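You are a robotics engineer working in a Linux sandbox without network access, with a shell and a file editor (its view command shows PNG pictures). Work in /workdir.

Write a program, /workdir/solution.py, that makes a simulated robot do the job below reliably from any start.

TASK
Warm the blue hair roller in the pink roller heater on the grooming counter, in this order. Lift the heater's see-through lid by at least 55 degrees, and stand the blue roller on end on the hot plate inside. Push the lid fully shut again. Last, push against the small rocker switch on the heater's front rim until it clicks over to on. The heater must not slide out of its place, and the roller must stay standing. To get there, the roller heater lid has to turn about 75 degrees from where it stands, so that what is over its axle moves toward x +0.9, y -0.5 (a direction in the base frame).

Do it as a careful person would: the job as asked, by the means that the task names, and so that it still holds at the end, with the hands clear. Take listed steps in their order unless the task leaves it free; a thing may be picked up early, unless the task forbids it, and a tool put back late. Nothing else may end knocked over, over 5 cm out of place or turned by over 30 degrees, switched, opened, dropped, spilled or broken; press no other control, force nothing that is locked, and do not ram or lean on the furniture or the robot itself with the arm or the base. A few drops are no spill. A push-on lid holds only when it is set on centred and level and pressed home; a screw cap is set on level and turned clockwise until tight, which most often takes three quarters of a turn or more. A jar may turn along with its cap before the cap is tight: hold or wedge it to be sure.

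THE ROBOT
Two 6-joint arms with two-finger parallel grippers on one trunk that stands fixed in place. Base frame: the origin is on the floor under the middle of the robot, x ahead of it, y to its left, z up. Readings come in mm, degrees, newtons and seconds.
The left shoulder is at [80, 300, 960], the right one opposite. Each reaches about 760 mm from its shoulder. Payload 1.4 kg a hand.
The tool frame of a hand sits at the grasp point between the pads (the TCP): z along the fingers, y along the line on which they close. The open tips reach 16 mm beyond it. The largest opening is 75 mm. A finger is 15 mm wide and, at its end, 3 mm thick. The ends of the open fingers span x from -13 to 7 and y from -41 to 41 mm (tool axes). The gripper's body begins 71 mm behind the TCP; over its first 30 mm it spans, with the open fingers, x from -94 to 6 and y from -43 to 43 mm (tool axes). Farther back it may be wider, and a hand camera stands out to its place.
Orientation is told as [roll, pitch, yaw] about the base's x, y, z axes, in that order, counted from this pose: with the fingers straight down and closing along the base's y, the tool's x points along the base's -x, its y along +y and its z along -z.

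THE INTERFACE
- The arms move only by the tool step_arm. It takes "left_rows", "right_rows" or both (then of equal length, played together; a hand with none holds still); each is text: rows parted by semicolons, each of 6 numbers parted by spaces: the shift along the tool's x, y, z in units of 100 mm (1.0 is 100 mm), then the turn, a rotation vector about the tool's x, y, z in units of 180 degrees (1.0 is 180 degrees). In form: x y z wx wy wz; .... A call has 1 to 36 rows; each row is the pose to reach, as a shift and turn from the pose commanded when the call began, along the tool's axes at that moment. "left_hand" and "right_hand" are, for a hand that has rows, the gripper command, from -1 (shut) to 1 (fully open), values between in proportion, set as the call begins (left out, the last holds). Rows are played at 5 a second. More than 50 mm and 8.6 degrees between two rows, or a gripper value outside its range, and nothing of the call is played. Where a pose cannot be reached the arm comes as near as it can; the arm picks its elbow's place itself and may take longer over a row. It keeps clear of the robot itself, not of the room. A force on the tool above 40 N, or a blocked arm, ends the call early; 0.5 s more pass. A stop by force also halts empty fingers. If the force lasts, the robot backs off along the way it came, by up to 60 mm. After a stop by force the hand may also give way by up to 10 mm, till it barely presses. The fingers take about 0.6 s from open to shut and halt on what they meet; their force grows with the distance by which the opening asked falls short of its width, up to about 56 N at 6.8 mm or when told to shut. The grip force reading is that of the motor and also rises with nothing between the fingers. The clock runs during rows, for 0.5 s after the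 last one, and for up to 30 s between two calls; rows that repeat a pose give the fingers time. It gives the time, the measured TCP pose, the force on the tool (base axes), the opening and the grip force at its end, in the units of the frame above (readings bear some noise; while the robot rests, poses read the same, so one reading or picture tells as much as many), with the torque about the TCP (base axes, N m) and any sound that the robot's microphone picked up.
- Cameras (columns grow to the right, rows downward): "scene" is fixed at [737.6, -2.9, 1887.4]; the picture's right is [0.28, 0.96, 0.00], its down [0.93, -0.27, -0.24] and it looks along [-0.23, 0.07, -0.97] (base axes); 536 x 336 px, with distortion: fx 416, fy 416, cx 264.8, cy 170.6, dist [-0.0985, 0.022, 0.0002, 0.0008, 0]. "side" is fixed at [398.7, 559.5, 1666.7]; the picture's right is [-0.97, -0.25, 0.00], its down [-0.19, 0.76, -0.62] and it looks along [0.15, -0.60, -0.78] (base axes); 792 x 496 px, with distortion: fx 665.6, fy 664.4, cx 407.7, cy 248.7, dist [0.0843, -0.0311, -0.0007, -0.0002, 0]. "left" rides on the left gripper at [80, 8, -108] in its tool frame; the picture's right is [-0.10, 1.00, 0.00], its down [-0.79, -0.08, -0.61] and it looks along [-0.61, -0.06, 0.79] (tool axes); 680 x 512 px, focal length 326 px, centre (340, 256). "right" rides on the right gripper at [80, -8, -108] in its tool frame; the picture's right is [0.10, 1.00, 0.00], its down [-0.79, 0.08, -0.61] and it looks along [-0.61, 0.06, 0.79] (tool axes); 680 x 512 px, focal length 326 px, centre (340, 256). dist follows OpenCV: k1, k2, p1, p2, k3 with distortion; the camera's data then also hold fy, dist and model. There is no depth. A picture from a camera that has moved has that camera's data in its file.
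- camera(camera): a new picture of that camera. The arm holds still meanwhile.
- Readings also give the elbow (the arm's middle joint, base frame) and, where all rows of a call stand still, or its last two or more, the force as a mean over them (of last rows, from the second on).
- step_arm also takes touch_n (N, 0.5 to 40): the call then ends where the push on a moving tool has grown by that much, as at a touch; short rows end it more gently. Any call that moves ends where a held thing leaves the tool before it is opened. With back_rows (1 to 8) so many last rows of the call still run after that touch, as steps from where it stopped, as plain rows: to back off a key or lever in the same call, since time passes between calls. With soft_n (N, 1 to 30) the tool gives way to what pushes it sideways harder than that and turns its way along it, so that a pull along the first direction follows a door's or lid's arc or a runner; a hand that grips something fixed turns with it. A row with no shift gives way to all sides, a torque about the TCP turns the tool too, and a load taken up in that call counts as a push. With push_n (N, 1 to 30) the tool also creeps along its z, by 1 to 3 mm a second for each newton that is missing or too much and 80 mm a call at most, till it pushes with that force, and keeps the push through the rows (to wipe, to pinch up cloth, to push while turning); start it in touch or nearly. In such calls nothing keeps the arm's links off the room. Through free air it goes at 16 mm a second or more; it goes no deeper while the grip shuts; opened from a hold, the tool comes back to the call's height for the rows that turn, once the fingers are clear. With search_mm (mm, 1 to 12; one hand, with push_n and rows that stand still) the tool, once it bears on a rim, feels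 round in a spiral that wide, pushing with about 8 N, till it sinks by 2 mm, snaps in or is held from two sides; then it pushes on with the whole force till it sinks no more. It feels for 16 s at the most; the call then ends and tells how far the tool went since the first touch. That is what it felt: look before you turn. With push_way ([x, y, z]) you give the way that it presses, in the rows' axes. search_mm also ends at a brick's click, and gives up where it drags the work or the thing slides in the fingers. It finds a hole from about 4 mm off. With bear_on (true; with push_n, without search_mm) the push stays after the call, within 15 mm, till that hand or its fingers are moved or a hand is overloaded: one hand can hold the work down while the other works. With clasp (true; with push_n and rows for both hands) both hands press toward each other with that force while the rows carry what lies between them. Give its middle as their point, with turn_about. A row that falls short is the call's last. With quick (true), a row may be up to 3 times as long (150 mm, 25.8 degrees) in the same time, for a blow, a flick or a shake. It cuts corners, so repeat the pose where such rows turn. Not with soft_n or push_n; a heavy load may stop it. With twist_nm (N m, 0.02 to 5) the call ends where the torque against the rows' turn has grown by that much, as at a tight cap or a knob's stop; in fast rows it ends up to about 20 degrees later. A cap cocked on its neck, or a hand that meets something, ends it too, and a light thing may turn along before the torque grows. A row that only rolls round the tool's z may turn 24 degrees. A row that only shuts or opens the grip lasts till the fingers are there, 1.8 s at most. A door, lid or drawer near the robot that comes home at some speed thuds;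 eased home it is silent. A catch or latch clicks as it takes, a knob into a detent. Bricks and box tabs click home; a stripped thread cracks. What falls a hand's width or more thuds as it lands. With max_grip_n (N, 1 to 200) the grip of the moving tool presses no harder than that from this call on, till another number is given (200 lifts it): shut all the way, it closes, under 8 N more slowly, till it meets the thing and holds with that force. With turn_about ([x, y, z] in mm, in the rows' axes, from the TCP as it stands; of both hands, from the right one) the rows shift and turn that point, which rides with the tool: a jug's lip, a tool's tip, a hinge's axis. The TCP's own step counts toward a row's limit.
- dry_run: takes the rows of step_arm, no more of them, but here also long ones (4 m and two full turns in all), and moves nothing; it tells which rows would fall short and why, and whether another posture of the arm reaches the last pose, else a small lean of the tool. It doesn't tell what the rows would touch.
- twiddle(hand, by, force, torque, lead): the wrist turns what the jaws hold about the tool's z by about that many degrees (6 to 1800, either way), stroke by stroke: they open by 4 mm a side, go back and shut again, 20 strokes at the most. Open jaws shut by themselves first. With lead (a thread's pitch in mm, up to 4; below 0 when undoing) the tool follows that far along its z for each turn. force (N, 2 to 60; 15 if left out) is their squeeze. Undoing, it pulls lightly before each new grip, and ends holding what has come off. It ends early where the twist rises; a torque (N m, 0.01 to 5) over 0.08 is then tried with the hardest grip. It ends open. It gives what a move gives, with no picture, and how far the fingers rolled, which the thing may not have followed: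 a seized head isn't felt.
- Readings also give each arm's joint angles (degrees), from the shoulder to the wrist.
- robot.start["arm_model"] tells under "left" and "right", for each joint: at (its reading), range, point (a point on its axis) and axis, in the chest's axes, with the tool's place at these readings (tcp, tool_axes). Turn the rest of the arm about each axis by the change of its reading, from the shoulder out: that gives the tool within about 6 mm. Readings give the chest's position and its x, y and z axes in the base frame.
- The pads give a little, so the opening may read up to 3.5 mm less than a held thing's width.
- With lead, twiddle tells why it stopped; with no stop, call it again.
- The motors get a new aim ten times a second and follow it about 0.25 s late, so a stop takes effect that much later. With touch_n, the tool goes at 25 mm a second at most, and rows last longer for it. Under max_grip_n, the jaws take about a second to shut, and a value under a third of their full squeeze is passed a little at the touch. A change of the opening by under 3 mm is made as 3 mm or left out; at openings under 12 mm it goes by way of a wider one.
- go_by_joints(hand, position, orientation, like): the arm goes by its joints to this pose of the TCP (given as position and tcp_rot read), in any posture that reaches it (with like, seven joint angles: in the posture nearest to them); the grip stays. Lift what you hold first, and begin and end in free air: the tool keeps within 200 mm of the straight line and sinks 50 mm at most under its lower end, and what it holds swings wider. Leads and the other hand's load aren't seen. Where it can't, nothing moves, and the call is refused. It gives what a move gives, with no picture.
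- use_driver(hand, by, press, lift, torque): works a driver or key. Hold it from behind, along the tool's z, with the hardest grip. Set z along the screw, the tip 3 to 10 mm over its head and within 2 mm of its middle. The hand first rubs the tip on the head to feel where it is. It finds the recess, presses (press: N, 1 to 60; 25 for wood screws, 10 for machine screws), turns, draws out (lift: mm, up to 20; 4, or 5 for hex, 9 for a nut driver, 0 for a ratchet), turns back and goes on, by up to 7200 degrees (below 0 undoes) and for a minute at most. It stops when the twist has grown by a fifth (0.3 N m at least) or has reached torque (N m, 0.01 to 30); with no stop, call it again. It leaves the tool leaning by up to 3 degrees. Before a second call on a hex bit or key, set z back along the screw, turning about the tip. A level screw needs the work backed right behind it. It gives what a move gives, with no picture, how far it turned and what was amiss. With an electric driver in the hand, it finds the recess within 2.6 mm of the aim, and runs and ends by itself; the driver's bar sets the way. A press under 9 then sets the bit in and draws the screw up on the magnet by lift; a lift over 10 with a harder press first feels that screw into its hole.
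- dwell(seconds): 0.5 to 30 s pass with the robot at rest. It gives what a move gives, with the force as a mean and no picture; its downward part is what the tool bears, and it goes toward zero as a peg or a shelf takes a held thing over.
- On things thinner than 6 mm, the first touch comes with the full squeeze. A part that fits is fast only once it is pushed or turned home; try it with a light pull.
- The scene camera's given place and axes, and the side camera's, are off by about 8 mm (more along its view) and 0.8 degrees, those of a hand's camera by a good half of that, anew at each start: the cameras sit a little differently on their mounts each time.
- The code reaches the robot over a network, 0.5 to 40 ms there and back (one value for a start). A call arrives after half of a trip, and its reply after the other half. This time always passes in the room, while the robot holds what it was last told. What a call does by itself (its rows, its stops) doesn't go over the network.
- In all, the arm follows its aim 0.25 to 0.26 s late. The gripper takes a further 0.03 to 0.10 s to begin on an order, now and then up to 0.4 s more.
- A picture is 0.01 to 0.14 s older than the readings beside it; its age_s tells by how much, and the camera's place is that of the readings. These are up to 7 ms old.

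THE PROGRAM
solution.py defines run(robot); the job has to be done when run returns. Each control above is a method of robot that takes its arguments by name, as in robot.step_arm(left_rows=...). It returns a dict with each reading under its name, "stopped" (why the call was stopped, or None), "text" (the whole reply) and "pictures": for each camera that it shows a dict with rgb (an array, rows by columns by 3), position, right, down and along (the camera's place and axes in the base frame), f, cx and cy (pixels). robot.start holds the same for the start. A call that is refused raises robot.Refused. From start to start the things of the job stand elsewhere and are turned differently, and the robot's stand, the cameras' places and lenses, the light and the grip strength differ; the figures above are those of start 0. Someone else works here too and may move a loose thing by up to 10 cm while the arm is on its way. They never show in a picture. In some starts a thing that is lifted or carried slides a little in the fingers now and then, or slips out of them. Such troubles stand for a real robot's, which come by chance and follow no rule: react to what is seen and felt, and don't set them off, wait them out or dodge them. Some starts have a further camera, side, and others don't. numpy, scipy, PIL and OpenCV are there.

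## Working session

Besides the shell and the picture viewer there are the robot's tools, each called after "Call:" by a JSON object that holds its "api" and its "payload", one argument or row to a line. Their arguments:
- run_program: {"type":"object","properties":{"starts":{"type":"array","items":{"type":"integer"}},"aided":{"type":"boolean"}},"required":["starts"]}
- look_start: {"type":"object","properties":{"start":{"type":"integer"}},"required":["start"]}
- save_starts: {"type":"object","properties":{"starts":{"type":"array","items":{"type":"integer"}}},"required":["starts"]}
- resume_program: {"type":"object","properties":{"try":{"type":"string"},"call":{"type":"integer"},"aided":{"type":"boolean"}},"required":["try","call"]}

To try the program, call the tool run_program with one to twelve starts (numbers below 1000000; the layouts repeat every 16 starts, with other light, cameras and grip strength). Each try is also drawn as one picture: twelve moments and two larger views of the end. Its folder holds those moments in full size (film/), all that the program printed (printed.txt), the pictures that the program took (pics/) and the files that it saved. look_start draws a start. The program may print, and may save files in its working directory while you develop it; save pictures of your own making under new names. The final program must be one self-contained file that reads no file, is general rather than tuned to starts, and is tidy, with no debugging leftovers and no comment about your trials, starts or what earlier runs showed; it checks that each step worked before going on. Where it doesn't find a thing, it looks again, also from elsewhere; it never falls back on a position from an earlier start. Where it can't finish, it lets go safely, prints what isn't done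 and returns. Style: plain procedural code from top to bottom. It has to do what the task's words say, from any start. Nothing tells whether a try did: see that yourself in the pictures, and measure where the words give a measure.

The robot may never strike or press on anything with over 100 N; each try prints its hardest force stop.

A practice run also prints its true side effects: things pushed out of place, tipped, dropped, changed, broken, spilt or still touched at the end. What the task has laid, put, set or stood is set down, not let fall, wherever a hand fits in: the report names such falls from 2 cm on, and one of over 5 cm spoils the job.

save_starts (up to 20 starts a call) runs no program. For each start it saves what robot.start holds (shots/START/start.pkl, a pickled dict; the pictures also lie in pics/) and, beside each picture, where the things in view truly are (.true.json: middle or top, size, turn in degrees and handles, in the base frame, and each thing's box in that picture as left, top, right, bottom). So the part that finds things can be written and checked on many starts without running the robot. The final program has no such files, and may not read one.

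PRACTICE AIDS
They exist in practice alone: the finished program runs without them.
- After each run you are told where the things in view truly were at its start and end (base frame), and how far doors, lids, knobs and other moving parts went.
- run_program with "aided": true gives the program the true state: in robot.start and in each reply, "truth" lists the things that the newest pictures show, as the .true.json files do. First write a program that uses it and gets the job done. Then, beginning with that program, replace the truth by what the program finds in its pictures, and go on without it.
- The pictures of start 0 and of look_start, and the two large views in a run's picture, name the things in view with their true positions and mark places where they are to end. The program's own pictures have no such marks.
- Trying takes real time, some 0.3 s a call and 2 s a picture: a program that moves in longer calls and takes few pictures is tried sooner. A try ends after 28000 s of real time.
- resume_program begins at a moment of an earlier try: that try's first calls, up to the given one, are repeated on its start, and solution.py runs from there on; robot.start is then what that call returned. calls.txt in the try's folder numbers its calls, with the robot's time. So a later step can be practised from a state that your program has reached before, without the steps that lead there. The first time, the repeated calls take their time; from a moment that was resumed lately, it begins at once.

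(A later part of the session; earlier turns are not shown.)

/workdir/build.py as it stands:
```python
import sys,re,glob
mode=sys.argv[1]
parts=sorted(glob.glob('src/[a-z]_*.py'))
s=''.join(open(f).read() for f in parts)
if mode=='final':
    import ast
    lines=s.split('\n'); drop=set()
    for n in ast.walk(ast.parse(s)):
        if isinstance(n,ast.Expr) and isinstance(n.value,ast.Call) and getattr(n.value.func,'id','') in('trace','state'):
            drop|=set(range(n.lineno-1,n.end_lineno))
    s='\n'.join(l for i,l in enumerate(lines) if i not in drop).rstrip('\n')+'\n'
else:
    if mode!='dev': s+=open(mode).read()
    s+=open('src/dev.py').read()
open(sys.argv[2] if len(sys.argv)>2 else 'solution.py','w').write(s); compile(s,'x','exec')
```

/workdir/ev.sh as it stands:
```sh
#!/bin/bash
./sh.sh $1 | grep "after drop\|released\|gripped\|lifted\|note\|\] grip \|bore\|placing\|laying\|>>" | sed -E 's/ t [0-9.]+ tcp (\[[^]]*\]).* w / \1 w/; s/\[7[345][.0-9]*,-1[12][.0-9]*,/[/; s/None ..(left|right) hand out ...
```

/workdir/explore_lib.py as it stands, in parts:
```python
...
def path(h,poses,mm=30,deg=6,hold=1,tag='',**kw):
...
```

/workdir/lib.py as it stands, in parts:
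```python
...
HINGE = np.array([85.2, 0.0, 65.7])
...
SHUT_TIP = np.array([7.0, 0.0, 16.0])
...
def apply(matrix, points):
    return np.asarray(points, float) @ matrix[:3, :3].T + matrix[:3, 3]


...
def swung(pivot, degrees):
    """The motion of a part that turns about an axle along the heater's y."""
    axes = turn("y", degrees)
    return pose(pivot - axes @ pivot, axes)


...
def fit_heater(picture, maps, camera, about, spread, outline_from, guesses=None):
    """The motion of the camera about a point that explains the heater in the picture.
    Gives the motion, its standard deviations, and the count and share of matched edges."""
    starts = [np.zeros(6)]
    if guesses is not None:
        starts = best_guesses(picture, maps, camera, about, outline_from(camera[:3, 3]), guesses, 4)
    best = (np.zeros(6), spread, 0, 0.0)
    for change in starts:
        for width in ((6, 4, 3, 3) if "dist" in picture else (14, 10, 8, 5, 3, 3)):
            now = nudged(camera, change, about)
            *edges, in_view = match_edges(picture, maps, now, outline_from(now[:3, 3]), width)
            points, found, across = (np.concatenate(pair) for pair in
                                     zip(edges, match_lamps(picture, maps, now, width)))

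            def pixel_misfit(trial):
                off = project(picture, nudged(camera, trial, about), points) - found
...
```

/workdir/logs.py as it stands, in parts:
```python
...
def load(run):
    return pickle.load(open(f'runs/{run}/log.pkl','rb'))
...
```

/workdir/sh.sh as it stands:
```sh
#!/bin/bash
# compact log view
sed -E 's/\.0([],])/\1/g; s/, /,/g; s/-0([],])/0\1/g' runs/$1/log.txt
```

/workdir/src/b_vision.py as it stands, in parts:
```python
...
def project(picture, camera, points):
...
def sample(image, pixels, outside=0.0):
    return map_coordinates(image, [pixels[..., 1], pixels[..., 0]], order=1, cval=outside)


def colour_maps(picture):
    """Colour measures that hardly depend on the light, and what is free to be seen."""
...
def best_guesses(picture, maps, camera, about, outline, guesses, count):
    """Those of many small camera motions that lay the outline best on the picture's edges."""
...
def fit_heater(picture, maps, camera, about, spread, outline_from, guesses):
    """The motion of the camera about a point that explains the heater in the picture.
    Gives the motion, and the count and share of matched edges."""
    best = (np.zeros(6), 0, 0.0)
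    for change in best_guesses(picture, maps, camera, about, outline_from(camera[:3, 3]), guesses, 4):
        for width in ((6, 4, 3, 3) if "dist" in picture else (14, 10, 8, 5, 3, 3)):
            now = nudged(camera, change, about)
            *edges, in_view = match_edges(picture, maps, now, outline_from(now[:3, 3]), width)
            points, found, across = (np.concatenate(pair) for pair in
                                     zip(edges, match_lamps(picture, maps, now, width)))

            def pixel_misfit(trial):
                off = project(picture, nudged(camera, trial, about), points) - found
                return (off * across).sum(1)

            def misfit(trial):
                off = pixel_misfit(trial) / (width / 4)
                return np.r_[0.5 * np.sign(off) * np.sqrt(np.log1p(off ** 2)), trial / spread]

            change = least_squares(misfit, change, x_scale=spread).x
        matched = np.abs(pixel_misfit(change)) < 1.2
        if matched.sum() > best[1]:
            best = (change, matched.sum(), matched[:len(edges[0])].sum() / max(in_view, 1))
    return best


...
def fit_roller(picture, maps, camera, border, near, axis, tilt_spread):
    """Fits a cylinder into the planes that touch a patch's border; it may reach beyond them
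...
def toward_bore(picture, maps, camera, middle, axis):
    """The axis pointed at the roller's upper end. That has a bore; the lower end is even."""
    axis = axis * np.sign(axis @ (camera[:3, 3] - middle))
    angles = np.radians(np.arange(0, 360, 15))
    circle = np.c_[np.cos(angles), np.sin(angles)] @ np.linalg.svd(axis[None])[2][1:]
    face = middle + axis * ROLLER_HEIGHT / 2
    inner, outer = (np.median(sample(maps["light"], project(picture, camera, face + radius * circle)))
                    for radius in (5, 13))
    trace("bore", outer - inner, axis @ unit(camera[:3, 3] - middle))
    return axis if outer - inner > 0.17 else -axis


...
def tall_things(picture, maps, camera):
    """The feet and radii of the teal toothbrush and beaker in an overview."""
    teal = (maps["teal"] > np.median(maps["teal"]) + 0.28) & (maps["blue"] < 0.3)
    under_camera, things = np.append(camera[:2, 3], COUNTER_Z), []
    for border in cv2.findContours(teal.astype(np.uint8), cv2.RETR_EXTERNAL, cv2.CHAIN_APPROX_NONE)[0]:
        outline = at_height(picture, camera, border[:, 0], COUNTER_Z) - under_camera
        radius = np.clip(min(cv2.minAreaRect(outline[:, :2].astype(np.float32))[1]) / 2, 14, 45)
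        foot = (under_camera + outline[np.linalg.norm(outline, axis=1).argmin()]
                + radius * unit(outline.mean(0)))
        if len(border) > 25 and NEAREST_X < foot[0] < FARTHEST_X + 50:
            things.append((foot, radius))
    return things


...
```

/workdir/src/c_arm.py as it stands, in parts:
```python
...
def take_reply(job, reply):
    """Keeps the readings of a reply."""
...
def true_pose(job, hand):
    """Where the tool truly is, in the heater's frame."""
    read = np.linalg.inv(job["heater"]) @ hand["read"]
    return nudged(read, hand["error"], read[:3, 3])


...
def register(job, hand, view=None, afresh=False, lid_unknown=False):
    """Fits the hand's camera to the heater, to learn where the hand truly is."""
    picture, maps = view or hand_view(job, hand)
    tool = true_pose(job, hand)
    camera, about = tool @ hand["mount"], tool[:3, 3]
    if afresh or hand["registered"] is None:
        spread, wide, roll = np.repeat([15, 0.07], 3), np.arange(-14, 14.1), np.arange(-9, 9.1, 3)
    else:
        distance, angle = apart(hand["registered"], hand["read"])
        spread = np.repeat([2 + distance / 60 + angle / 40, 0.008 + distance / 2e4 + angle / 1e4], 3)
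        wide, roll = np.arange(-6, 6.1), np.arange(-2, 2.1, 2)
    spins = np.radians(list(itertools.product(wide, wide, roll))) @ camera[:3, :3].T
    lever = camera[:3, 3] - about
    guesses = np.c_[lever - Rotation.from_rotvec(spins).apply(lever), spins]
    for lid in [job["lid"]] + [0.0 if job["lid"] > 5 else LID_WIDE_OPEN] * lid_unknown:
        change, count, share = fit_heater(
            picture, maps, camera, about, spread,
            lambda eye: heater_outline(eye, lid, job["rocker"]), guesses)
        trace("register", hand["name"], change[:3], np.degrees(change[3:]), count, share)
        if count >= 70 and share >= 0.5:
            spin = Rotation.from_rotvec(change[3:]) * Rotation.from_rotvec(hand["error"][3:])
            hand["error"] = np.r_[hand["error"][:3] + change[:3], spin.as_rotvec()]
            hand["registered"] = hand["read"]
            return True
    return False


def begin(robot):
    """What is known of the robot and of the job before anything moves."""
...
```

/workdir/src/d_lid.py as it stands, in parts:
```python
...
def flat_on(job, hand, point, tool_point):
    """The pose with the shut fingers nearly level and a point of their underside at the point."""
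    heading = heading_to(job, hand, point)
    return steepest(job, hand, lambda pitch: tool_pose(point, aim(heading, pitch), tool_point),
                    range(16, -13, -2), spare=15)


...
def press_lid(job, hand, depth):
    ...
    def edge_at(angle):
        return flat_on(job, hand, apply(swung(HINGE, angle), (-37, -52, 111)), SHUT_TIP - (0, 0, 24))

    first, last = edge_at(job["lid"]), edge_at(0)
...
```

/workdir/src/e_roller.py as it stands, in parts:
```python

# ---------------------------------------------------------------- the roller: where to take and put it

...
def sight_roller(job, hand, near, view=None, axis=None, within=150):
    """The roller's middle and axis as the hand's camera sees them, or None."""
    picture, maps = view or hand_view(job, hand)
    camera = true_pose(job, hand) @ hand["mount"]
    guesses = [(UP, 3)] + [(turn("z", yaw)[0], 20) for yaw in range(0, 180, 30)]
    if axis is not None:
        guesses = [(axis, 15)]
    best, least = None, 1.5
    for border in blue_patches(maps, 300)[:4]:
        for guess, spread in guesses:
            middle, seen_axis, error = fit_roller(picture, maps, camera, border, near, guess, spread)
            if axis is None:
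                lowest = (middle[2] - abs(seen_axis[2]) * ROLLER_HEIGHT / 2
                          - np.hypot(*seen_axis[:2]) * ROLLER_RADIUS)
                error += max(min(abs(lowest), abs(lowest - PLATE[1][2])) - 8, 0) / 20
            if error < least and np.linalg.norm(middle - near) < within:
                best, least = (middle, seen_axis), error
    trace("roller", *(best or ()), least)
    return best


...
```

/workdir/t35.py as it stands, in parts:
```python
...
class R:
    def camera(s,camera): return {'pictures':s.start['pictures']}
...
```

Call:
{"api": "run_program", "payload": {
  "starts": [1],
  "aided": true
}}

```text
start 1: the program ran to its end; ended at 236 s after 171 calls; force stops 0; side effects: none; picture: runs/027_start1/film.png
truly, at the start (base frame, mm): roller heater lid middle [683.0, 48.0, 950.0], turned to -0.0 degrees (shut 0.0, open 95.0); blue hair roller middle [620.0, -212.0, 878.0], turned 153.0 degrees; roller heater hot plate top [684.0, 48.0, 889.0], turned -120.0 degrees; roller heater switch middle [569.0, 16.0, 889.0], turned to -12.0 degrees (shut -12.0, open 12.0); comb middle [524.0, -240.0, 852.0], turned -98.0 degrees; hair dryer middle [727.0, 390.0, 889.0], turned -90.0 degrees; orange flannel middle [595.0, -521.0, 853.0], its own corners [[464.0, -434.0, 853.0], [506.0, -648.0, 853.0], [722.0, -606.0, 853.0], [680.0, -392.0, 853.0]], 100% lying open; electric toothbrush middle [694.0, -300.0, 958.0], turned -90.0 degrees; hair dryer switch middle [724.0, 342.0, 904.0], slid to 0.0 (shut 0.0, open 20.0); grooming counter top drawer middle [640.0, -100.0, 709.0], slid to 0.0 (shut 0.0, open 336.0); roller heater middle [667.0, 58.0, 882.0], turned -120.0 degrees; toothbrush charger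 middle [824.0, -200.0, 871.0], turned -90.0 degrees; grooming counter left door middle [485.0, 364.0, 458.0], turned to 0.0 degrees (shut 0.0, open 100.0)
truly, at the end (base frame, mm): roller heater lid middle [751.0, 9.0, 989.0], turned to 73.9 degrees (shut 0.0, open 95.0); blue hair roller middle [676.0, 52.0, 917.0], turned 56.0 degrees; roller heater hot plate top [684.0, 48.0, 889.0], turned -120.0 degrees; roller heater switch middle [569.0, 16.0, 889.0], turned to -12.0 degrees (shut -12.0, open 12.0); comb middle [524.0, -240.0, 852.0], turned -98.0 degrees; electric toothbrush middle [694.0, -300.0, 958.0], turned -90.0 degrees; hair dryer middle [727.0, 390.0, 889.0], turned -90.0 degrees; orange flannel middle [595.0, -521.0, 853.0], its own corners [[464.0, -434.0, 853.0], [506.0, -648.0, 853.0], [722.0, -606.0, 853.0], [680.0, -392.0, 853.0]], 100% lying open; hair dryer switch middle [724.0, 342.0, 904.0], slid to 0.0 (shut 0.0, open 20.0); roller heater middle [667.0, 58.0, 882.0], turned -120.0 degrees; grooming counter top drawer middle [640.0, -100.0, 709.0], slid to 0.0 (shut 0.0, open 336.0)
truly, parts that move: roller heater lid turns from 0 (shut) to 95 (open) degrees: -0 at the start, -0 to 74 on the way, 73.9 at the end; roller heater switch turns from -12 (shut) to 12 (open) degrees: -12 at the start, -12 to -12 on the way, -12 at the end; hair dryer switch slides from 0 (shut) to 20 (open) mm: 0 at the start, 0 to 0 on the way, 0 at the end; grooming counter top drawer slides from 0 (shut) to 336 (open) mm: 0 at the start, 0 to 0 on the way, 0 at the end; grooming counter left door turns from 0 (shut) to 100 (open) degrees: 0 at the start, 0 to 0 on the way, 0 at the end; counter power point second switch turns from -12 (shut) to 12 (open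) degrees: 12 at the start, 12 to 12 on the way, 12 at the end; counter power point third switch turns from -12 (shut) to 12 (open) degrees: 12 at the start, 12 to 12 on the way, 12 at the end; counter power point first switch turns from -12 (shut) to 12 (open) degrees: 12 at the start, 12 to 12 on the way, 12 at the end
Not done: shut the lid, switch on (experiment over).
```

```bash
cd /workdir && ./ev.sh 027_start1; grep -c dwell runs/027_start1/calls.txt
```

```text
[54] note dropped at [-13,-79,137]
[56] after drop [-13.1,-78.6,137.2] w0.0 [[-2,-41,56],90]
[64] bore -0.11 0.92
[64] grip -56.25 0 -16.25 [1.3,0,8.5] [-0.7,0,0.8] [0.8,0,-0.7]
[75] gripped [-1.2,-39.8,62] w34.2 [[-1,-44,56],90]
[76] lifted [-1.9,-39.7,110.8] w34.2 [[-1,-44,105],90]
[77] placing -251.05 [12.5,40.1,70.5] [0.5,0.1,0.8]
[77] laying -105.0
[84] released [-1.3,-40.6,62.4] w52.2 [[-1,-44,56],90]
[94] bore -0.12 0.91
[94] grip -56.28 0 -16.28 [1.3,0,8.5] [-0.7,0,0.8] [0.8,0,-0.7]
[108] gripped [-1.9,-45.5,58.7] w34.0 [[0,-48,56],90]
[109] lifted [-9.6,-46,103.6] w33.4 [[-8,-48,101],90]
[110] placing -256.9 [15.8,46.6,68.2] [0.5,0.2,0.8]
[110] laying -26.11
[123] released [-197.6,107.9,22.2] w51.0 [[-193,106,17],90]
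[124]    >>  row 6 (row 6: joint 6 at its end (1 is at the shoulder); short by 10.0 mm and 1.0 degrees)']
[126]    >>  row 2 (row 2: joint 6 at its end (1 is at the shoulder); short by 18.0 mm and 1.0 degrees)']
[128]    >>  row 3 (row 3: joint 4,6 at its end (1 is at the shoulder); short by 27.0 mm and 1.0 degrees)
[136] bore 0.6 0.68
[136] grip -18.51 50 -26.36 [17.6,0,13.7] [-1,0,-0.2] [0.3,-0.1,-1]
[147] gripped [-202.5,121.5,23.8] w34.7 [[-194,105,17],90]
[148] lifted [-203.7,121,65.8] w34.7 [[-194,105,58],90]
[149] placing 7.22 [5.1,-1.2,85.4] [1,0.1,-0.2]
[164] released [2.1,-0.9,84] w52.6 [[11,-1,67],0]
0
```

```bash
cd /workdir && python3 - <<'E'
def edit(p,pairs):
    s=open(p).read()
    for a,b in pairs:
        assert s.count(a)==1,(s.count(a),a)
        s=s.replace(a,b)
    open(p,'w').write(s)
edit('src/b_vision.py',[
('''    for change in best_guesses(picture, maps, camera, about, outline_from(camera[:3, 3]), guesses, 4):
''','''    starts = best_guesses(picture, maps, camera, about, outline_from(camera[:3, 3]), guesses, 4)
    for change in starts:
'''),
('''    inner, outer = (np.median(sample(maps["light"], project(picture, camera, face + radius * circle)))
                    for radius in (5, 13))
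''','''    rings = project(picture, camera, [face + radius * circle for radius in (5, 13)])
    inner, outer = np.median(sample(maps["light"], rings), axis=1)
'''),
('''    for border in cv2.findContours(teal.astype(np.uint8), cv2.RETR_EXTERNAL, cv2.CHAIN_APPROX_NONE)[0]:
''','''    borders = cv2.findContours(teal.astype(np.uint8), cv2.RETR_EXTERNAL, cv2.CHAIN_APPROX_NONE)[0]
    for border in borders:
'''),
])
edit('src/c_arm.py',[
('''        spread = np.repeat([2 + distance / 60 + angle / 40, 0.008 + distance / 2e4 + angle / 1e4], 3)
''','''        spread = np.repeat([2 + distance / 60 + angle / 40,
                            0.008 + distance / 2e4 + angle / 1e4], 3)
'''),
])
edit('src/d_lid.py',[
('''        return flat_on(job, hand, apply(swung(HINGE, angle), (-37, -52, 111)), SHUT_TIP - (0, 0, 24))
''','''        edge = apply(swung(HINGE, angle), (-37, -52, 111))
        return flat_on(job, hand, edge, SHUT_TIP - (0, 0, 24))
'''),
])
edit('src/e_roller.py',[
("the roller: where to take and put it","the roller: choosing poses"),
('''            middle, seen_axis, error = fit_roller(picture, maps, camera, border, near, guess, spread)
''','''            middle, seen_axis, error = fit_roller(picture, maps, camera, border, near, guess,
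                                                  spread)
'''),
])
E
cat > e_dw.py <<'E'

def run(robot):
    job = begin(robot)
    r = take_reply(job, robot.dwell(seconds=1))
    print(job["hands"]["right"]["read"][:3,3], job["hands"]["right"]["opening"], job["clicked"])
E
python3 build.py e_dw.py
python3 build.py dev lib.py
python3 - <<'E'
import pickle,sys,numpy as np,os
os.chdir('/tmp'); sys.path.insert(0,'/workdir')
import lib
L=pickle.load(open('/workdir/runs/027_start1/log.pkl','rb'))
for k in (64,136):
    name,kw,rep,job=L[k]
    h=job['hands'][kw['camera']]; pic=rep['pictures'][kw['camera']]; maps=lib.colour_maps(pic)
    near={64:np.array([-2,-41,56.]),136:np.array([-193,106,17.])}[k]
    r=lib.sight_roller(job,h,near,(pic,maps))
    print(r[0].round(1), lib.toward_bore(pic,maps,lib.true_pose(job,h)@h['mount'],*r).round(2))
print([l for l in open('/tmp/log.txt').read().split('\n') if 'bore' in l][-2:])
E
```

```text
[ -0.6 -40.7  57.4] [ 0.98  0.2  -0.02]
[-193.4  107.6   15.2] [-0.39  0.92  0.01]
['[0] bore -0.11 0.92', '[0] bore 0.6 0.68']
```

Call:
{"api": "run_program", "payload": {
  "starts": [0],
  "aided": true
}}

```text
start 0: the program ran to its end; ended at 2 s after 1 calls; force stops 0; side effects: none; picture: runs/028_start0/film.png
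truly, at the start (base frame, mm): roller heater lid middle [683.0, 148.0, 950.0], turned to -0.0 degrees (shut 0.0, open 95.0); blue hair roller middle [633.0, -43.0, 878.0], turned -76.0 degrees; roller heater hot plate top [684.0, 148.0, 889.0], turned -120.0 degrees; roller heater switch middle [569.0, 116.0, 889.0], turned to -12.0 degrees (shut -12.0, open 12.0); comb middle [524.0, -140.0, 852.0], turned -98.0 degrees; orange flannel middle [595.0, -421.0, 853.0], its own corners [[464.0, -334.0, 853.0], [506.0, -548.0, 853.0], [722.0, -506.0, 853.0], [680.0, -292.0, 853.0]], 100% lying open; roller heater middle [667.0, 158.0, 882.0], turned -120.0 degrees; electric toothbrush middle [694.0, -200.0, 958.0], turned -90.0 degrees; hair dryer middle [727.0, 490.0, 889.0], turned -90.0 degrees; pink bath sponge middle [574.0, -620.0, 870.0]; grooming counter top drawer middle [640.0, 0.0, 709.0], slid to 0.0 (shut 0.0, open 336.0)
truly, at the end (base frame, mm): roller heater lid middle [683.0, 148.0, 950.0], turned to -0.0 degrees (shut 0.0, open 95.0); blue hair roller middle [633.0, -43.0, 878.0], turned -76.0 degrees; roller heater hot plate top [684.0, 148.0, 889.0], turned -120.0 degrees; roller heater switch middle [569.0, 116.0, 889.0], turned to -12.0 degrees (shut -12.0, open 12.0); comb middle [524.0, -140.0, 852.0], turned -98.0 degrees; orange flannel middle [595.0, -421.0, 853.0], its own corners [[464.0, -334.0, 853.0], [506.0, -548.0, 853.0], [722.0, -506.0, 853.0], [680.0, -292.0, 853.0]], 100% lying open; roller heater middle [667.0, 158.0, 882.0], turned -120.0 degrees; electric toothbrush middle [694.0, -200.0, 958.0], turned -90.0 degrees; hair dryer middle [727.0, 490.0, 889.0], turned -90.0 degrees; pink bath sponge middle [574.0, -620.0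, 870.0]; grooming counter top drawer middle [640.0, 0.0, 709.0], slid to 0.0 (shut 0.0, open 336.0)
truly, parts that move: roller heater lid turns from 0 (shut) to 95 (open) degrees: -0 at the start, -0 to -0 on the way, -0 at the end; roller heater switch turns from -12 (shut) to 12 (open) degrees: -12 at the start, -12 to -12 on the way, -12 at the end; grooming counter top drawer slides from 0 (shut) to 336 (open) mm: 0 at the start, 0 to 0 on the way, 0 at the end
[ 397.1 -299.9  884.1] 75.1 False
```

```bash
cd /workdir && python3 build.py final && cp solution.py backup_final_029.py && mkdir -p old/src_029 && cp src/* old/src_029/ && grep -n "trace(\|state(\|DEV\|open(" solution.py; awk 'length>100' solution.py | wc -l; wc -l solution.py
```

```text
0
1430 solution.py
```

Call:
{"api": "run_program", "payload": {
  "starts": [48,49,50,51,52,53,54,55]
}}

```text
start 48: the program ran to its end; ended at 182 s after 123 calls; force stops 0; side effects: none; picture: runs/029_start48/film.png
truly, at the start (base frame, mm): roller heater lid middle [683.0, 148.0, 950.0], turned to -0.0 degrees (shut 0.0, open 95.0); blue hair roller middle [633.0, -43.0, 878.0], turned -76.0 degrees; roller heater hot plate top [684.0, 148.0, 889.0], turned -120.0 degrees; roller heater switch middle [569.0, 116.0, 889.0], turned to -12.0 degrees (shut -12.0, open 12.0); comb middle [524.0, -140.0, 852.0], turned -98.0 degrees; orange flannel middle [595.0, -421.0, 853.0], its own corners [[464.0, -334.0, 853.0], [506.0, -548.0, 853.0], [722.0, -506.0, 853.0], [680.0, -292.0, 853.0]], 100% lying open; roller heater middle [667.0, 158.0, 882.0], turned -120.0 degrees; electric toothbrush middle [694.0, -200.0, 958.0], turned -90.0 degrees; hair dryer middle [727.0,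 490.0, 889.0], turned -90.0 degrees; hair dryer switch middle [724.0, 442.0, 904.0], slid to 0.0 (shut 0.0, open 20.0); pink bath sponge middle [574.0, -620.0, 870.0]; grooming counter top drawer middle [640.0, 0.0, 709.0], slid to 0.0 (shut 0.0, open 336.0)
truly, at the end (base frame, mm): roller heater lid middle [683.0, 148.0, 950.0], turned to -0.0 degrees (shut 0.0, open 95.0); blue hair roller middle [629.0, 92.0, 917.0], turned -65.0 degrees; roller heater hot plate top [684.0, 147.0, 889.0], turned -120.0 degrees; roller heater switch middle [567.0, 117.0, 889.0], turned to 12.0 degrees (shut -12.0, open 12.0); comb middle [524.0, -140.0, 852.0], turned -98.0 degrees; orange flannel middle [595.0, -421.0, 853.0], its own corners [[464.0, -334.0, 853.0], [506.0, -548.0, 853.0], [722.0, -506.0, 853.0], [680.0, -292.0, 853.0]], 100% lying open; electric toothbrush middle [694.0, -200.0, 958.0], turned -90.0 degrees; roller heater middle [667.0, 157.0, 882.0], turned -120.0 degrees; hair dryer middle [727.0, 490.0, 889.0], turned -90.0 degrees; hair dryer switch middle [724.0, 442.0, 904.0], slid to 0.0 (shut 0.0, open 20.0); pink bath sponge middle [574.0, -620.0, 870.0]; hand soap pump head middle [821.0, -450.0, 1004.0], slid to -0.0 (shut 0.0, open 16.0)
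truly, parts that move: roller heater lid turns from 0 (shut) to 95 (open) degrees: -0 at the start, -0 to 74.1 on the way, -0 at the end; roller heater switch turns from -12 (shut) to 12 (open) degrees: -12 at the start, -12 to 12 on the way, 12 at the end; hair dryer switch slides from 0 (shut) to 20 (open) mm: 0 at the start, 0 to 0 on the way, 0 at the end; grooming counter top drawer slides from 0 (shut) to 336 (open) mm: 0 at the start, 0 to 0 on the way, 0 at the end; hand soap pump head slides from 0 (shut) to 16 (open) mm: -0 at the start, -0 to -0 on the way, -0 at the end; counter power point second switch turns from -12 (shut) to 12 (open) degrees: 12 at the start, 12 to 12 on the way, 12 at the end; counter power point third switch turns from -12 (shut) to 12 (open) degrees: 12 at the start, 12 to 12 on the way, 12 at the end; counter power point first switch turns from -12 (shut) to 12 (open) degrees: 12 at the start, 12 to 12 on the way, 12 at the end

start 49: the program ran to its end; ended at 181 s after 120 calls; force stops 0; side effects: none; picture: runs/029_start49/film.png
truly, at the start (base frame, mm): roller heater lid middle [683.0, 48.0, 950.0], turned to -0.0 degrees (shut 0.0, open 95.0); blue hair roller middle [620.0, -212.0, 878.0], turned 153.0 degrees; roller heater hot plate top [684.0, 48.0, 889.0], turned -120.0 degrees; roller heater switch middle [569.0, 16.0, 889.0], turned to -12.0 degrees (shut -12.0, open 12.0); comb middle [524.0, -240.0, 852.0], turned -98.0 degrees; hair dryer middle [727.0, 390.0, 889.0], turned -90.0 degrees; orange flannel middle [595.0, -521.0, 853.0], its own corners [[464.0, -434.0, 853.0], [506.0, -648.0, 853.0], [722.0, -606.0, 853.0], [680.0, -392.0, 853.0]], 100% lying open; electric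 toothbrush middle [694.0, -300.0, 958.0], turned -90.0 degrees; grooming counter top drawer middle [640.0, -100.0, 709.0], slid to 0.0 (shut 0.0, open 336.0); roller heater middle [667.0, 58.0, 882.0], turned -120.0 degrees; toothbrush charger middle [824.0, -200.0, 871.0], turned -90.0 degrees; grooming counter left door middle [485.0, 364.0, 458.0], turned to 0.0 degrees (shut 0.0, open 100.0)
truly, at the end (base frame, mm): roller heater lid middle [683.0, 48.0, 950.0], turned to -0.0 degrees (shut 0.0, open 95.0); blue hair roller middle [651.0, 27.0, 917.0], turned 173.0 degrees; roller heater hot plate top [684.0, 48.0, 889.0], turned -120.0 degrees; roller heater switch middle [568.0, 17.0, 889.0], turned to 12.0 degrees (shut -12.0, open 12.0); comb middle [524.0, -240.0, 852.0], turned -98.0 degrees; electric toothbrush middle [694.0, -300.0, 958.0], turned -90.0 degrees; hair dryer middle [727.0, 390.0, 889.0], turned -90.0 degrees; orange flannel middle [595.0, -521.0, 853.0], its own corners [[464.0, -434.0, 853.0], [506.0, -648.0, 853.0], [722.0, -606.0, 853.0], [680.0, -392.0, 853.0]], 100% lying open; roller heater middle [667.0, 58.0, 882.0], turned -120.0 degrees; grooming counter top drawer middle [640.0, -100.0, 709.0], slid to 0.0 (shut 0.0, open 336.0)
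truly, parts that move: roller heater lid turns from 0 (shut) to 95 (open) degrees: -0 at the start, -0 to 73.1 on the way, -0 at the end; roller heater switch turns from -12 (shut) to 12 (open) degrees: -12 at the start, -12 to 12 on the way, 12 at the end; grooming counter top drawer slides from 0 (shut) to 336 (open) mm: 0 at the start, 0 to 0 on the way, 0 at the end; grooming counter left door turns from 0 (shut) to 100 (open) degrees: 0 at the start, 0 to 0 on the way, 0 at the end; counter power point first switch turns from -12 (shut) to 12 (open) degrees: 12 at the start, 12 to 12 on the way, 12 at the end; counter power point second switch turns from -12 (shut) to 12 (open) degrees: 12 at the start, 12 to 12 on the way, 12 at the end; counter power point third switch turns from -12 (shut) to 12 (open) degrees: 12 at the start, 12 to 12 on the way, 12 at the end; counter power point fourth switch turns from -12 (shut) to 12 (open) degrees: -12 at the start, -12 to -12 on the way, -12 at the end

start 50: the program ran to its end; ended at 182 s after 122 calls; force stops 0; side effects: none; picture: runs/029_start50/film.png
truly, at the start (base frame, mm): roller heater lid middle [733.0, 98.0, 950.0], turned to -0.0 degrees (shut 0.0, open 95.0); blue hair roller middle [691.0, -125.0, 878.0], turned -167.0 degrees; roller heater hot plate top [734.0, 98.0, 889.0], turned -120.0 degrees; roller heater switch middle [619.0, 66.0, 889.0], turned to -12.0 degrees (shut -12.0, open 12.0); comb middle [574.0, -190.0, 852.0], turned -98.0 degrees; orange flannel middle [645.0, -471.0, 853.0], its own corners [[514.0, -384.0, 853.0], [556.0, -598.0, 853.0], [772.0, -556.0, 853.0], [730.0, -342.0, 853.0]], 100% lying open; electric toothbrush middle [744.0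, -250.0, 958.0], turned -90.0 degrees; hair dryer middle [777.0, 440.0, 889.0], turned -90.0 degrees; roller heater middle [717.0, 108.0, 882.0], turned -120.0 degrees; hair dryer switch middle [774.0, 392.0, 904.0], slid to 0.0 (shut 0.0, open 20.0); grooming counter top drawer middle [690.0, -50.0, 709.0], slid to 0.0 (shut 0.0, open 336.0); pink bath sponge middle [624.0, -670.0, 870.0]
truly, at the end (base frame, mm): roller heater lid middle [733.0, 98.0, 950.0], turned to -0.0 degrees (shut 0.0, open 95.0); blue hair roller middle [684.0, 40.0, 917.0], turned -154.0 degrees; roller heater hot plate top [734.0, 98.0, 889.0], turned -120.0 degrees; roller heater switch middle [618.0, 67.0, 889.0], turned to 12.0 degrees (shut -12.0, open 12.0); comb middle [574.0, -190.0, 852.0], turned -98.0 degrees; orange flannel middle [645.0, -471.0, 853.0], its own corners [[514.0, -384.0, 853.0], [556.0, -598.0, 853.0], [772.0, -556.0, 853.0], [730.0, -342.0, 853.0]], 100% lying open; electric toothbrush middle [744.0, -250.0, 958.0], turned -90.0 degrees; hair dryer middle [777.0, 440.0, 889.0], turned -90.0 degrees; roller heater middle [717.0, 108.0, 882.0], turned -120.0 degrees; hair dryer switch middle [774.0, 392.0, 904.0], slid to 0.0 (shut 0.0, open 20.0)
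truly, parts that move: roller heater lid turns from 0 (shut) to 95 (open) degrees: -0 at the start, -0 to 74.9 on the way, -0 at the end; roller heater switch turns from -12 (shut) to 12 (open) degrees: -12 at the start, -12 to 12 on the way, 12 at the end; hair dryer switch slides from 0 (shut) to 20 (open) mm: 0 at the start, 0 to 0 on the way, 0 at the end; grooming counter top drawer slides from 0 (shut) to 336 (open) mm: 0 at the start, 0 to 0 on the way, 0 at the end; counter power point second switch turns from -12 (shut) to 12 (open) degrees: 12 at the start, 12 to 12 on the way, 12 at the end; counter power point third switch turns from -12 (shut) to 12 (open) degrees: 12 at the start, 12 to 12 on the way, 12 at the end; counter power point first switch turns from -12 (shut) to 12 (open) degrees: 12 at the start, 12 to 12 on the way, 12 at the end; counter power point fourth switch turns from -12 (shut) to 12 (open) degrees: -12 at the start, -12 to -12 on the way, -12 at the end

start 51: the program ran to its end; ended at 203 s after 128 calls; force stops 0; side effects: none; picture: runs/029_start51/film.png
truly, at the start (base frame, mm): roller heater lid middle [683.0, 98.0, 950.0], turned to -0.0 degrees (shut 0.0, open 95.0); blue hair roller middle [620.0, -189.0, 878.0], turned -149.0 degrees; roller heater hot plate top [684.0, 98.0, 889.0], turned -120.0 degrees; roller heater switch middle [569.0, 66.0, 889.0], turned to -12.0 degrees (shut -12.0, open 12.0); comb middle [524.0, -190.0, 852.0], turned -98.0 degrees; orange flannel middle [595.0, -471.0, 853.0], its own corners [[464.0, -384.0, 853.0], [506.0, -598.0, 853.0], [722.0, -556.0, 853.0], [680.0, -342.0, 853.0]], 100% lying open; electric toothbrush middle [694.0, -250.0, 958.0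], turned -90.0 degrees; hair dryer middle [727.0, 440.0, 889.0], turned -90.0 degrees; roller heater middle [667.0, 108.0, 882.0], turned -120.0 degrees; hair dryer switch middle [724.0, 392.0, 904.0], slid to 0.0 (shut 0.0, open 20.0); grooming counter top drawer middle [640.0, -50.0, 709.0], slid to 0.0 (shut 0.0, open 336.0); pink bath sponge middle [574.0, -670.0, 870.0]
truly, at the end (base frame, mm): roller heater lid middle [683.0, 98.0, 950.0], turned to -0.0 degrees (shut 0.0, open 95.0); blue hair roller middle [633.0, 57.0, 917.0], turned -120.0 degrees; roller heater hot plate top [684.0, 98.0, 889.0], turned -120.0 degrees; roller heater switch middle [568.0, 67.0, 889.0], turned to 12.0 degrees (shut -12.0, open 12.0); comb middle [524.0, -190.0, 852.0], turned -98.0 degrees; orange flannel middle [595.0, -471.0, 853.0], its own corners [[464.0, -384.0, 853.0], [506.0, -598.0, 853.0], [722.0, -556.0, 853.0], [680.0, -342.0, 853.0]], 100% lying open; electric toothbrush middle [694.0, -250.0, 958.0], turned -90.0 degrees; hair dryer middle [727.0, 440.0, 889.0], turned -90.0 degrees; hair dryer switch middle [724.0, 392.0, 904.0], slid to 0.0 (shut 0.0, open 20.0); roller heater middle [667.0, 108.0, 882.0], turned -120.0 degrees; pink bath sponge middle [574.0, -670.0, 870.0]
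truly, parts that move: roller heater lid turns from 0 (shut) to 95 (open) degrees: -0 at the start, -0 to 73 on the way, -0 at the end; roller heater switch turns from -12 (shut) to 12 (open) degrees: -12 at the start, -12 to 12 on the way, 12 at the end; hair dryer switch slides from 0 (shut) to 20 (open) mm: 0 at the start, 0 to 0 on the way, 0 at the end; grooming counter top drawer slides from 0 (shut) to 336 (open) mm: 0 at the start, 0 to 0 on the way, 0 at the end; counter power point second switch turns from -12 (shut) to 12 (open) degrees: 12 at the start, 12 to 12 on the way, 12 at the end; counter power point third switch turns from -12 (shut) to 12 (open) degrees: 12 at the start, 12 to 12 on the way, 12 at the end; counter power point first switch turns from -12 (shut) to 12 (open) degrees: 12 at the start, 12 to 12 on the way, 12 at the end; counter power point fourth switch turns from -12 (shut) to 12 (open) degrees: -12 at the start, -12 to -12 on the way, -12 at the end

start 52: the program ran to its end; ended at 181 s after 122 calls; force stops 0; side effects: none; picture: runs/029_start52/film.png
truly, at the start (base frame, mm): roller heater lid middle [683.0, 98.0, 950.0], turned to -0.0 degrees (shut 0.0, open 95.0); blue hair roller middle [632.0, -143.0, 878.0], turned 15.0 degrees; roller heater hot plate top [684.0, 98.0, 889.0], turned -120.0 degrees; roller heater switch middle [569.0, 66.0, 889.0], turned to -12.0 degrees (shut -12.0, open 12.0); comb middle [524.0, -190.0, 852.0], turned -98.0 degrees; orange flannel middle [595.0, -471.0, 853.0], its own corners [[464.0, -384.0, 853.0], [506.0, -598.0, 853.0], [722.0, -556.0, 853.0], [680.0, -342.0, 853.0]], 100% lying open; electric toothbrush middle [694.0, -250.0, 958.0],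 turned -90.0 degrees; hair dryer middle [727.0, 440.0, 889.0], turned -90.0 degrees; roller heater middle [667.0, 108.0, 882.0], turned -120.0 degrees; hair dryer switch middle [724.0, 392.0, 904.0], slid to 0.0 (shut 0.0, open 20.0); grooming counter top drawer middle [640.0, -50.0, 709.0], slid to 0.0 (shut 0.0, open 336.0); pink bath sponge middle [574.0, -670.0, 870.0]
truly, at the end (base frame, mm): roller heater lid middle [683.0, 98.0, 950.0], turned to -0.0 degrees (shut 0.0, open 95.0); blue hair roller middle [648.0, 55.0, 917.0], turned 32.0 degrees; roller heater hot plate top [684.0, 98.0, 889.0], turned -120.0 degrees; roller heater switch middle [568.0, 67.0, 889.0], turned to 12.0 degrees (shut -12.0, open 12.0); comb middle [524.0, -190.0, 852.0], turned -98.0 degrees; orange flannel middle [595.0, -471.0, 853.0], its own corners [[464.0, -384.0, 853.0], [506.0, -598.0, 853.0], [722.0, -556.0, 853.0], [680.0, -342.0, 853.0]], 100% lying open; electric toothbrush middle [694.0, -250.0, 958.0], turned -90.0 degrees; hair dryer middle [727.0, 440.0, 889.0], turned -90.0 degrees; hair dryer switch middle [724.0, 392.0, 904.0], slid to 0.0 (shut 0.0, open 20.0); roller heater middle [667.0, 108.0, 882.0], turned -120.0 degrees; pink bath sponge middle [574.0, -670.0, 870.0]
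truly, parts that move: roller heater lid turns from 0 (shut) to 95 (open) degrees: -0 at the start, -0 to 75.3 on the way, -0 at the end; roller heater switch turns from -12 (shut) to 12 (open) degrees: -12 at the start, -12 to 12 on the way, 12 at the end; hair dryer switch slides from 0 (shut) to 20 (open) mm: 0 at the start, 0 to 0 on the way, 0 at the end; grooming counter top drawer slides from 0 (shut) to 336 (open) mm: 0 at the start, 0 to 0 on the way, 0 at the end; counter power point second switch turns from -12 (shut) to 12 (open) degrees: 12 at the start, 12 to 12 on the way, 12 at the end; counter power point third switch turns from -12 (shut) to 12 (open) degrees: 12 at the start, 12 to 12 on the way, 12 at the end; counter power point first switch turns from -12 (shut) to 12 (open) degrees: 12 at the start, 12 to 12 on the way, 12 at the end; counter power point fourth switch turns from -12 (shut) to 12 (open) degrees: -12 at the start, -12 to -12 on the way, -12 at the end

start 53: the program ran to its end; ended at 183 s after 120 calls; force stops 0; side effects: none; picture: runs/029_start53/film.png
truly, at the start (base frame, mm): roller heater lid middle [733.0, 48.0, 950.0], turned to -0.0 degrees (shut 0.0, open 95.0); blue hair roller middle [673.0, -276.0, 878.0], turned 63.0 degrees; roller heater hot plate top [734.0, 48.0, 889.0], turned -120.0 degrees; roller heater switch middle [619.0, 16.0, 889.0], turned to -12.0 degrees (shut -12.0, open 12.0); comb middle [574.0, -240.0, 852.0], turned -98.0 degrees; orange flannel middle [645.0, -521.0, 853.0], its own corners [[514.0, -434.0, 853.0], [556.0, -648.0, 853.0], [772.0, -606.0, 853.0], [730.0, -392.0, 853.0]], 100% lying open; hair dryer middle [777.0, 390.0, 889.0], turned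 -90.0 degrees; electric toothbrush middle [744.0, -300.0, 958.0], turned -90.0 degrees; grooming counter top drawer middle [690.0, -100.0, 709.0], slid to 0.0 (shut 0.0, open 336.0); roller heater middle [717.0, 58.0, 882.0], turned -120.0 degrees
truly, at the end (base frame, mm): roller heater lid middle [733.0, 48.0, 950.0], turned to -0.0 degrees (shut 0.0, open 95.0); blue hair roller middle [692.0, -4.0, 917.0], turned 89.0 degrees; roller heater hot plate top [734.0, 47.0, 889.0], turned -120.0 degrees; roller heater switch middle [617.0, 17.0, 889.0], turned to 12.0 degrees (shut -12.0, open 12.0); comb middle [574.0, -240.0, 852.0], turned -98.0 degrees; hair dryer middle [777.0, 390.0, 889.0], turned -90.0 degrees; electric toothbrush middle [744.0, -300.0, 958.0], turned -90.0 degrees; orange flannel middle [645.0, -521.0, 853.0], its own corners [[514.0, -434.0, 853.0], [556.0, -648.0, 853.0], [772.0, -606.0, 853.0], [730.0, -392.0, 853.0]], 100% lying open; roller heater middle [717.0, 57.0, 882.0], turned -120.0 degrees
truly, parts that move: roller heater lid turns from 0 (shut) to 95 (open) degrees: -0 at the start, -0 to 73.3 on the way, -0 at the end; roller heater switch turns from -12 (shut) to 12 (open) degrees: -12 at the start, -12 to 12 on the way, 12 at the end; grooming counter top drawer slides from 0 (shut) to 336 (open) mm: 0 at the start, 0 to 0 on the way, 0 at the end; counter power point second switch turns from -12 (shut) to 12 (open) degrees: 12 at the start, 12 to 12 on the way, 12 at the end; counter power point third switch turns from -12 (shut) to 12 (open) degrees: 12 at the start, 12 to 12 on the way, 12 at the end; counter power point fourth switch turns from -12 (shut) to 12 (open) degrees: -12 at the start, -12 to -12 on the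 way, -12 at the end; hand soap pump head slides from 0 (shut) to 16 (open) mm: -0 at the start, -0 to -0 on the way, -0 at the end; hair dryer switch slides from 0 (shut) to 20 (open) mm: 0 at the start, 0 to 0 on the way, 0 at the end

start 54: the program ran to its end; ended at 184 s after 115 calls; force stops 0; side effects: none; picture: runs/029_start54/film.png
truly, at the start (base frame, mm): roller heater lid middle [733.0, 98.0, 950.0], turned to -0.0 degrees (shut 0.0, open 95.0); blue hair roller middle [649.0, -200.0, 878.0], turned 112.0 degrees; roller heater hot plate top [734.0, 98.0, 889.0], turned -120.0 degrees; roller heater switch middle [619.0, 66.0, 889.0], turned to -12.0 degrees (shut -12.0, open 12.0); comb middle [574.0, -190.0, 852.0], turned -98.0 degrees; orange flannel middle [645.0, -471.0, 853.0], its own corners [[514.0, -384.0, 853.0], [556.0, -598.0, 853.0], [772.0, -556.0, 853.0], [730.0, -342.0, 853.0]], 100% lying open; electric toothbrush middle [744.0, -250.0, 958.0], turned -90.0 degrees; hair dryer middle [777.0, 440.0, 889.0], turned -90.0 degrees; roller heater middle [717.0, 108.0, 882.0], turned -120.0 degrees; hair dryer switch middle [774.0, 392.0, 904.0], slid to 0.0 (shut 0.0, open 20.0); grooming counter top drawer middle [690.0, -50.0, 709.0], slid to 0.0 (shut 0.0, open 336.0); pink bath sponge middle [624.0, -670.0, 870.0]
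truly, at the end (base frame, mm): roller heater lid middle [733.0, 98.0, 950.0], turned to -0.0 degrees (shut 0.0, open 95.0); blue hair roller middle [684.0, 37.0, 917.0], turned 137.0 degrees; roller heater hot plate top [734.0, 98.0, 889.0], turned -120.0 degrees; roller heater switch middle [618.0, 67.0, 889.0], turned to 12.0 degrees (shut -12.0, open 12.0); comb middle [574.0, -190.0, 852.0], turned -98.0 degrees; orange flannel middle [645.0, -471.0, 853.0], its own corners [[514.0, -384.0, 853.0], [556.0, -598.0, 853.0], [772.0, -556.0, 853.0], [730.0, -342.0, 853.0]], 100% lying open; electric toothbrush middle [744.0, -250.0, 958.0], turned -90.0 degrees; hair dryer middle [777.0, 440.0, 889.0], turned -90.0 degrees; hair dryer switch middle [774.0, 392.0, 904.0], slid to 0.0 (shut 0.0, open 20.0); roller heater middle [717.0, 108.0, 882.0], turned -120.0 degrees; pink bath sponge middle [624.0, -670.0, 870.0]
truly, parts that move: roller heater lid turns from 0 (shut) to 95 (open) degrees: -0 at the start, -0 to 72.8 on the way, -0 at the end; roller heater switch turns from -12 (shut) to 12 (open) degrees: -12 at the start, -12 to 12 on the way, 12 at the end; hair dryer switch slides from 0 (shut) to 20 (open) mm: 0 at the start, 0 to 0 on the way, 0 at the end; grooming counter top drawer slides from 0 (shut) to 336 (open) mm: 0 at the start, 0 to 0 on the way, 0 at the end; counter power point second switch turns from -12 (shut) to 12 (open) degrees: 12 at the start, 12 to 12 on the way, 12 at the end; counter power point third switch turns from -12 (shut) to 12 (open) degrees: 12 at the start, 12 to 12 on the way, 12 at the end; counter power point first switch turns from -12 (shut) to 12 (open) degrees: 12 at the start, 12 to 12 on the way, 12 at the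 end; counter power point fourth switch turns from -12 (shut) to 12 (open) degrees: -12 at the start, -12 to -12 on the way, -12 at the end

start 55: the program ran to its end; ended at 184 s after 116 calls; force stops 0; side effects: none; picture: runs/029_start55/film.png
truly, at the start (base frame, mm): roller heater lid middle [733.0, 48.0, 950.0], turned to -0.0 degrees (shut 0.0, open 95.0); blue hair roller middle [645.0, -143.0, 878.0], turned -47.0 degrees; roller heater hot plate top [734.0, 48.0, 889.0], turned -120.0 degrees; roller heater switch middle [619.0, 16.0, 889.0], turned to -12.0 degrees (shut -12.0, open 12.0); comb middle [574.0, -240.0, 852.0], turned -98.0 degrees; orange flannel middle [645.0, -521.0, 853.0], its own corners [[514.0, -434.0, 853.0], [556.0, -648.0, 853.0], [772.0, -606.0, 853.0], [730.0, -392.0, 853.0]], 100% lying open; hair dryer middle [777.0, 390.0, 889.0], turned -90.0 degrees; electric toothbrush middle [744.0, -300.0, 958.0], turned -90.0 degrees; hair dryer switch middle [774.0, 342.0, 904.0], slid to 0.0 (shut 0.0, open 20.0); grooming counter top drawer middle [690.0, -100.0, 709.0], slid to 0.0 (shut 0.0, open 336.0); roller heater middle [717.0, 58.0, 882.0], turned -120.0 degrees
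truly, at the end (base frame, mm): roller heater lid middle [733.0, 48.0, 950.0], turned to -0.0 degrees (shut 0.0, open 95.0); blue hair roller middle [685.0, -14.0, 917.0], turned -39.0 degrees; roller heater hot plate top [734.0, 48.0, 889.0], turned -120.0 degrees; roller heater switch middle [617.0, 17.0, 889.0], turned to 12.0 degrees (shut -12.0, open 12.0); comb middle [574.0, -240.0, 852.0], turned -98.0 degrees; hair dryer middle [777.0, 390.0, 889.0], turned -90.0 degrees; electric toothbrush middle [744.0, -300.0, 958.0], turned -90.0 degrees; orange flannel middle [645.0, -521.0, 853.0], its own corners [[514.0, -434.0, 853.0], [556.0, -648.0, 853.0], [772.0, -606.0, 853.0], [730.0, -392.0, 853.0]], 100% lying open; hair dryer switch middle [774.0, 342.0, 904.0], slid to 0.0 (shut 0.0, open 20.0); roller heater middle [717.0, 58.0, 882.0], turned -120.0 degrees
truly, parts that move: roller heater lid turns from 0 (shut) to 95 (open) degrees: -0 at the start, -0 to 75.4 on the way, -0 at the end; roller heater switch turns from -12 (shut) to 12 (open) degrees: -12 at the start, -12 to 12 on the way, 12 at the end; hair dryer switch slides from 0 (shut) to 20 (open) mm: 0 at the start, 0 to 0 on the way, 0 at the end; grooming counter top drawer slides from 0 (shut) to 336 (open) mm: 0 at the start, 0 to 0 on the way, 0 at the end; counter power point second switch turns from -12 (shut) to 12 (open) degrees: 12 at the start, 12 to 12 on the way, 12 at the end; counter power point third switch turns from -12 (shut) to 12 (open) degrees: 12 at the start, 12 to 12 on the way, 12 at the end; counter power point first switch turns from -12 (shut) to 12 (open) degrees: 12 at the start, 12 to 12 on the way, 12 at the end; counter power point fourth switch turns from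 -12 (shut) to 12 (open) degrees: -12 at the start, -12 to -12 on the way, -12 at the end
```

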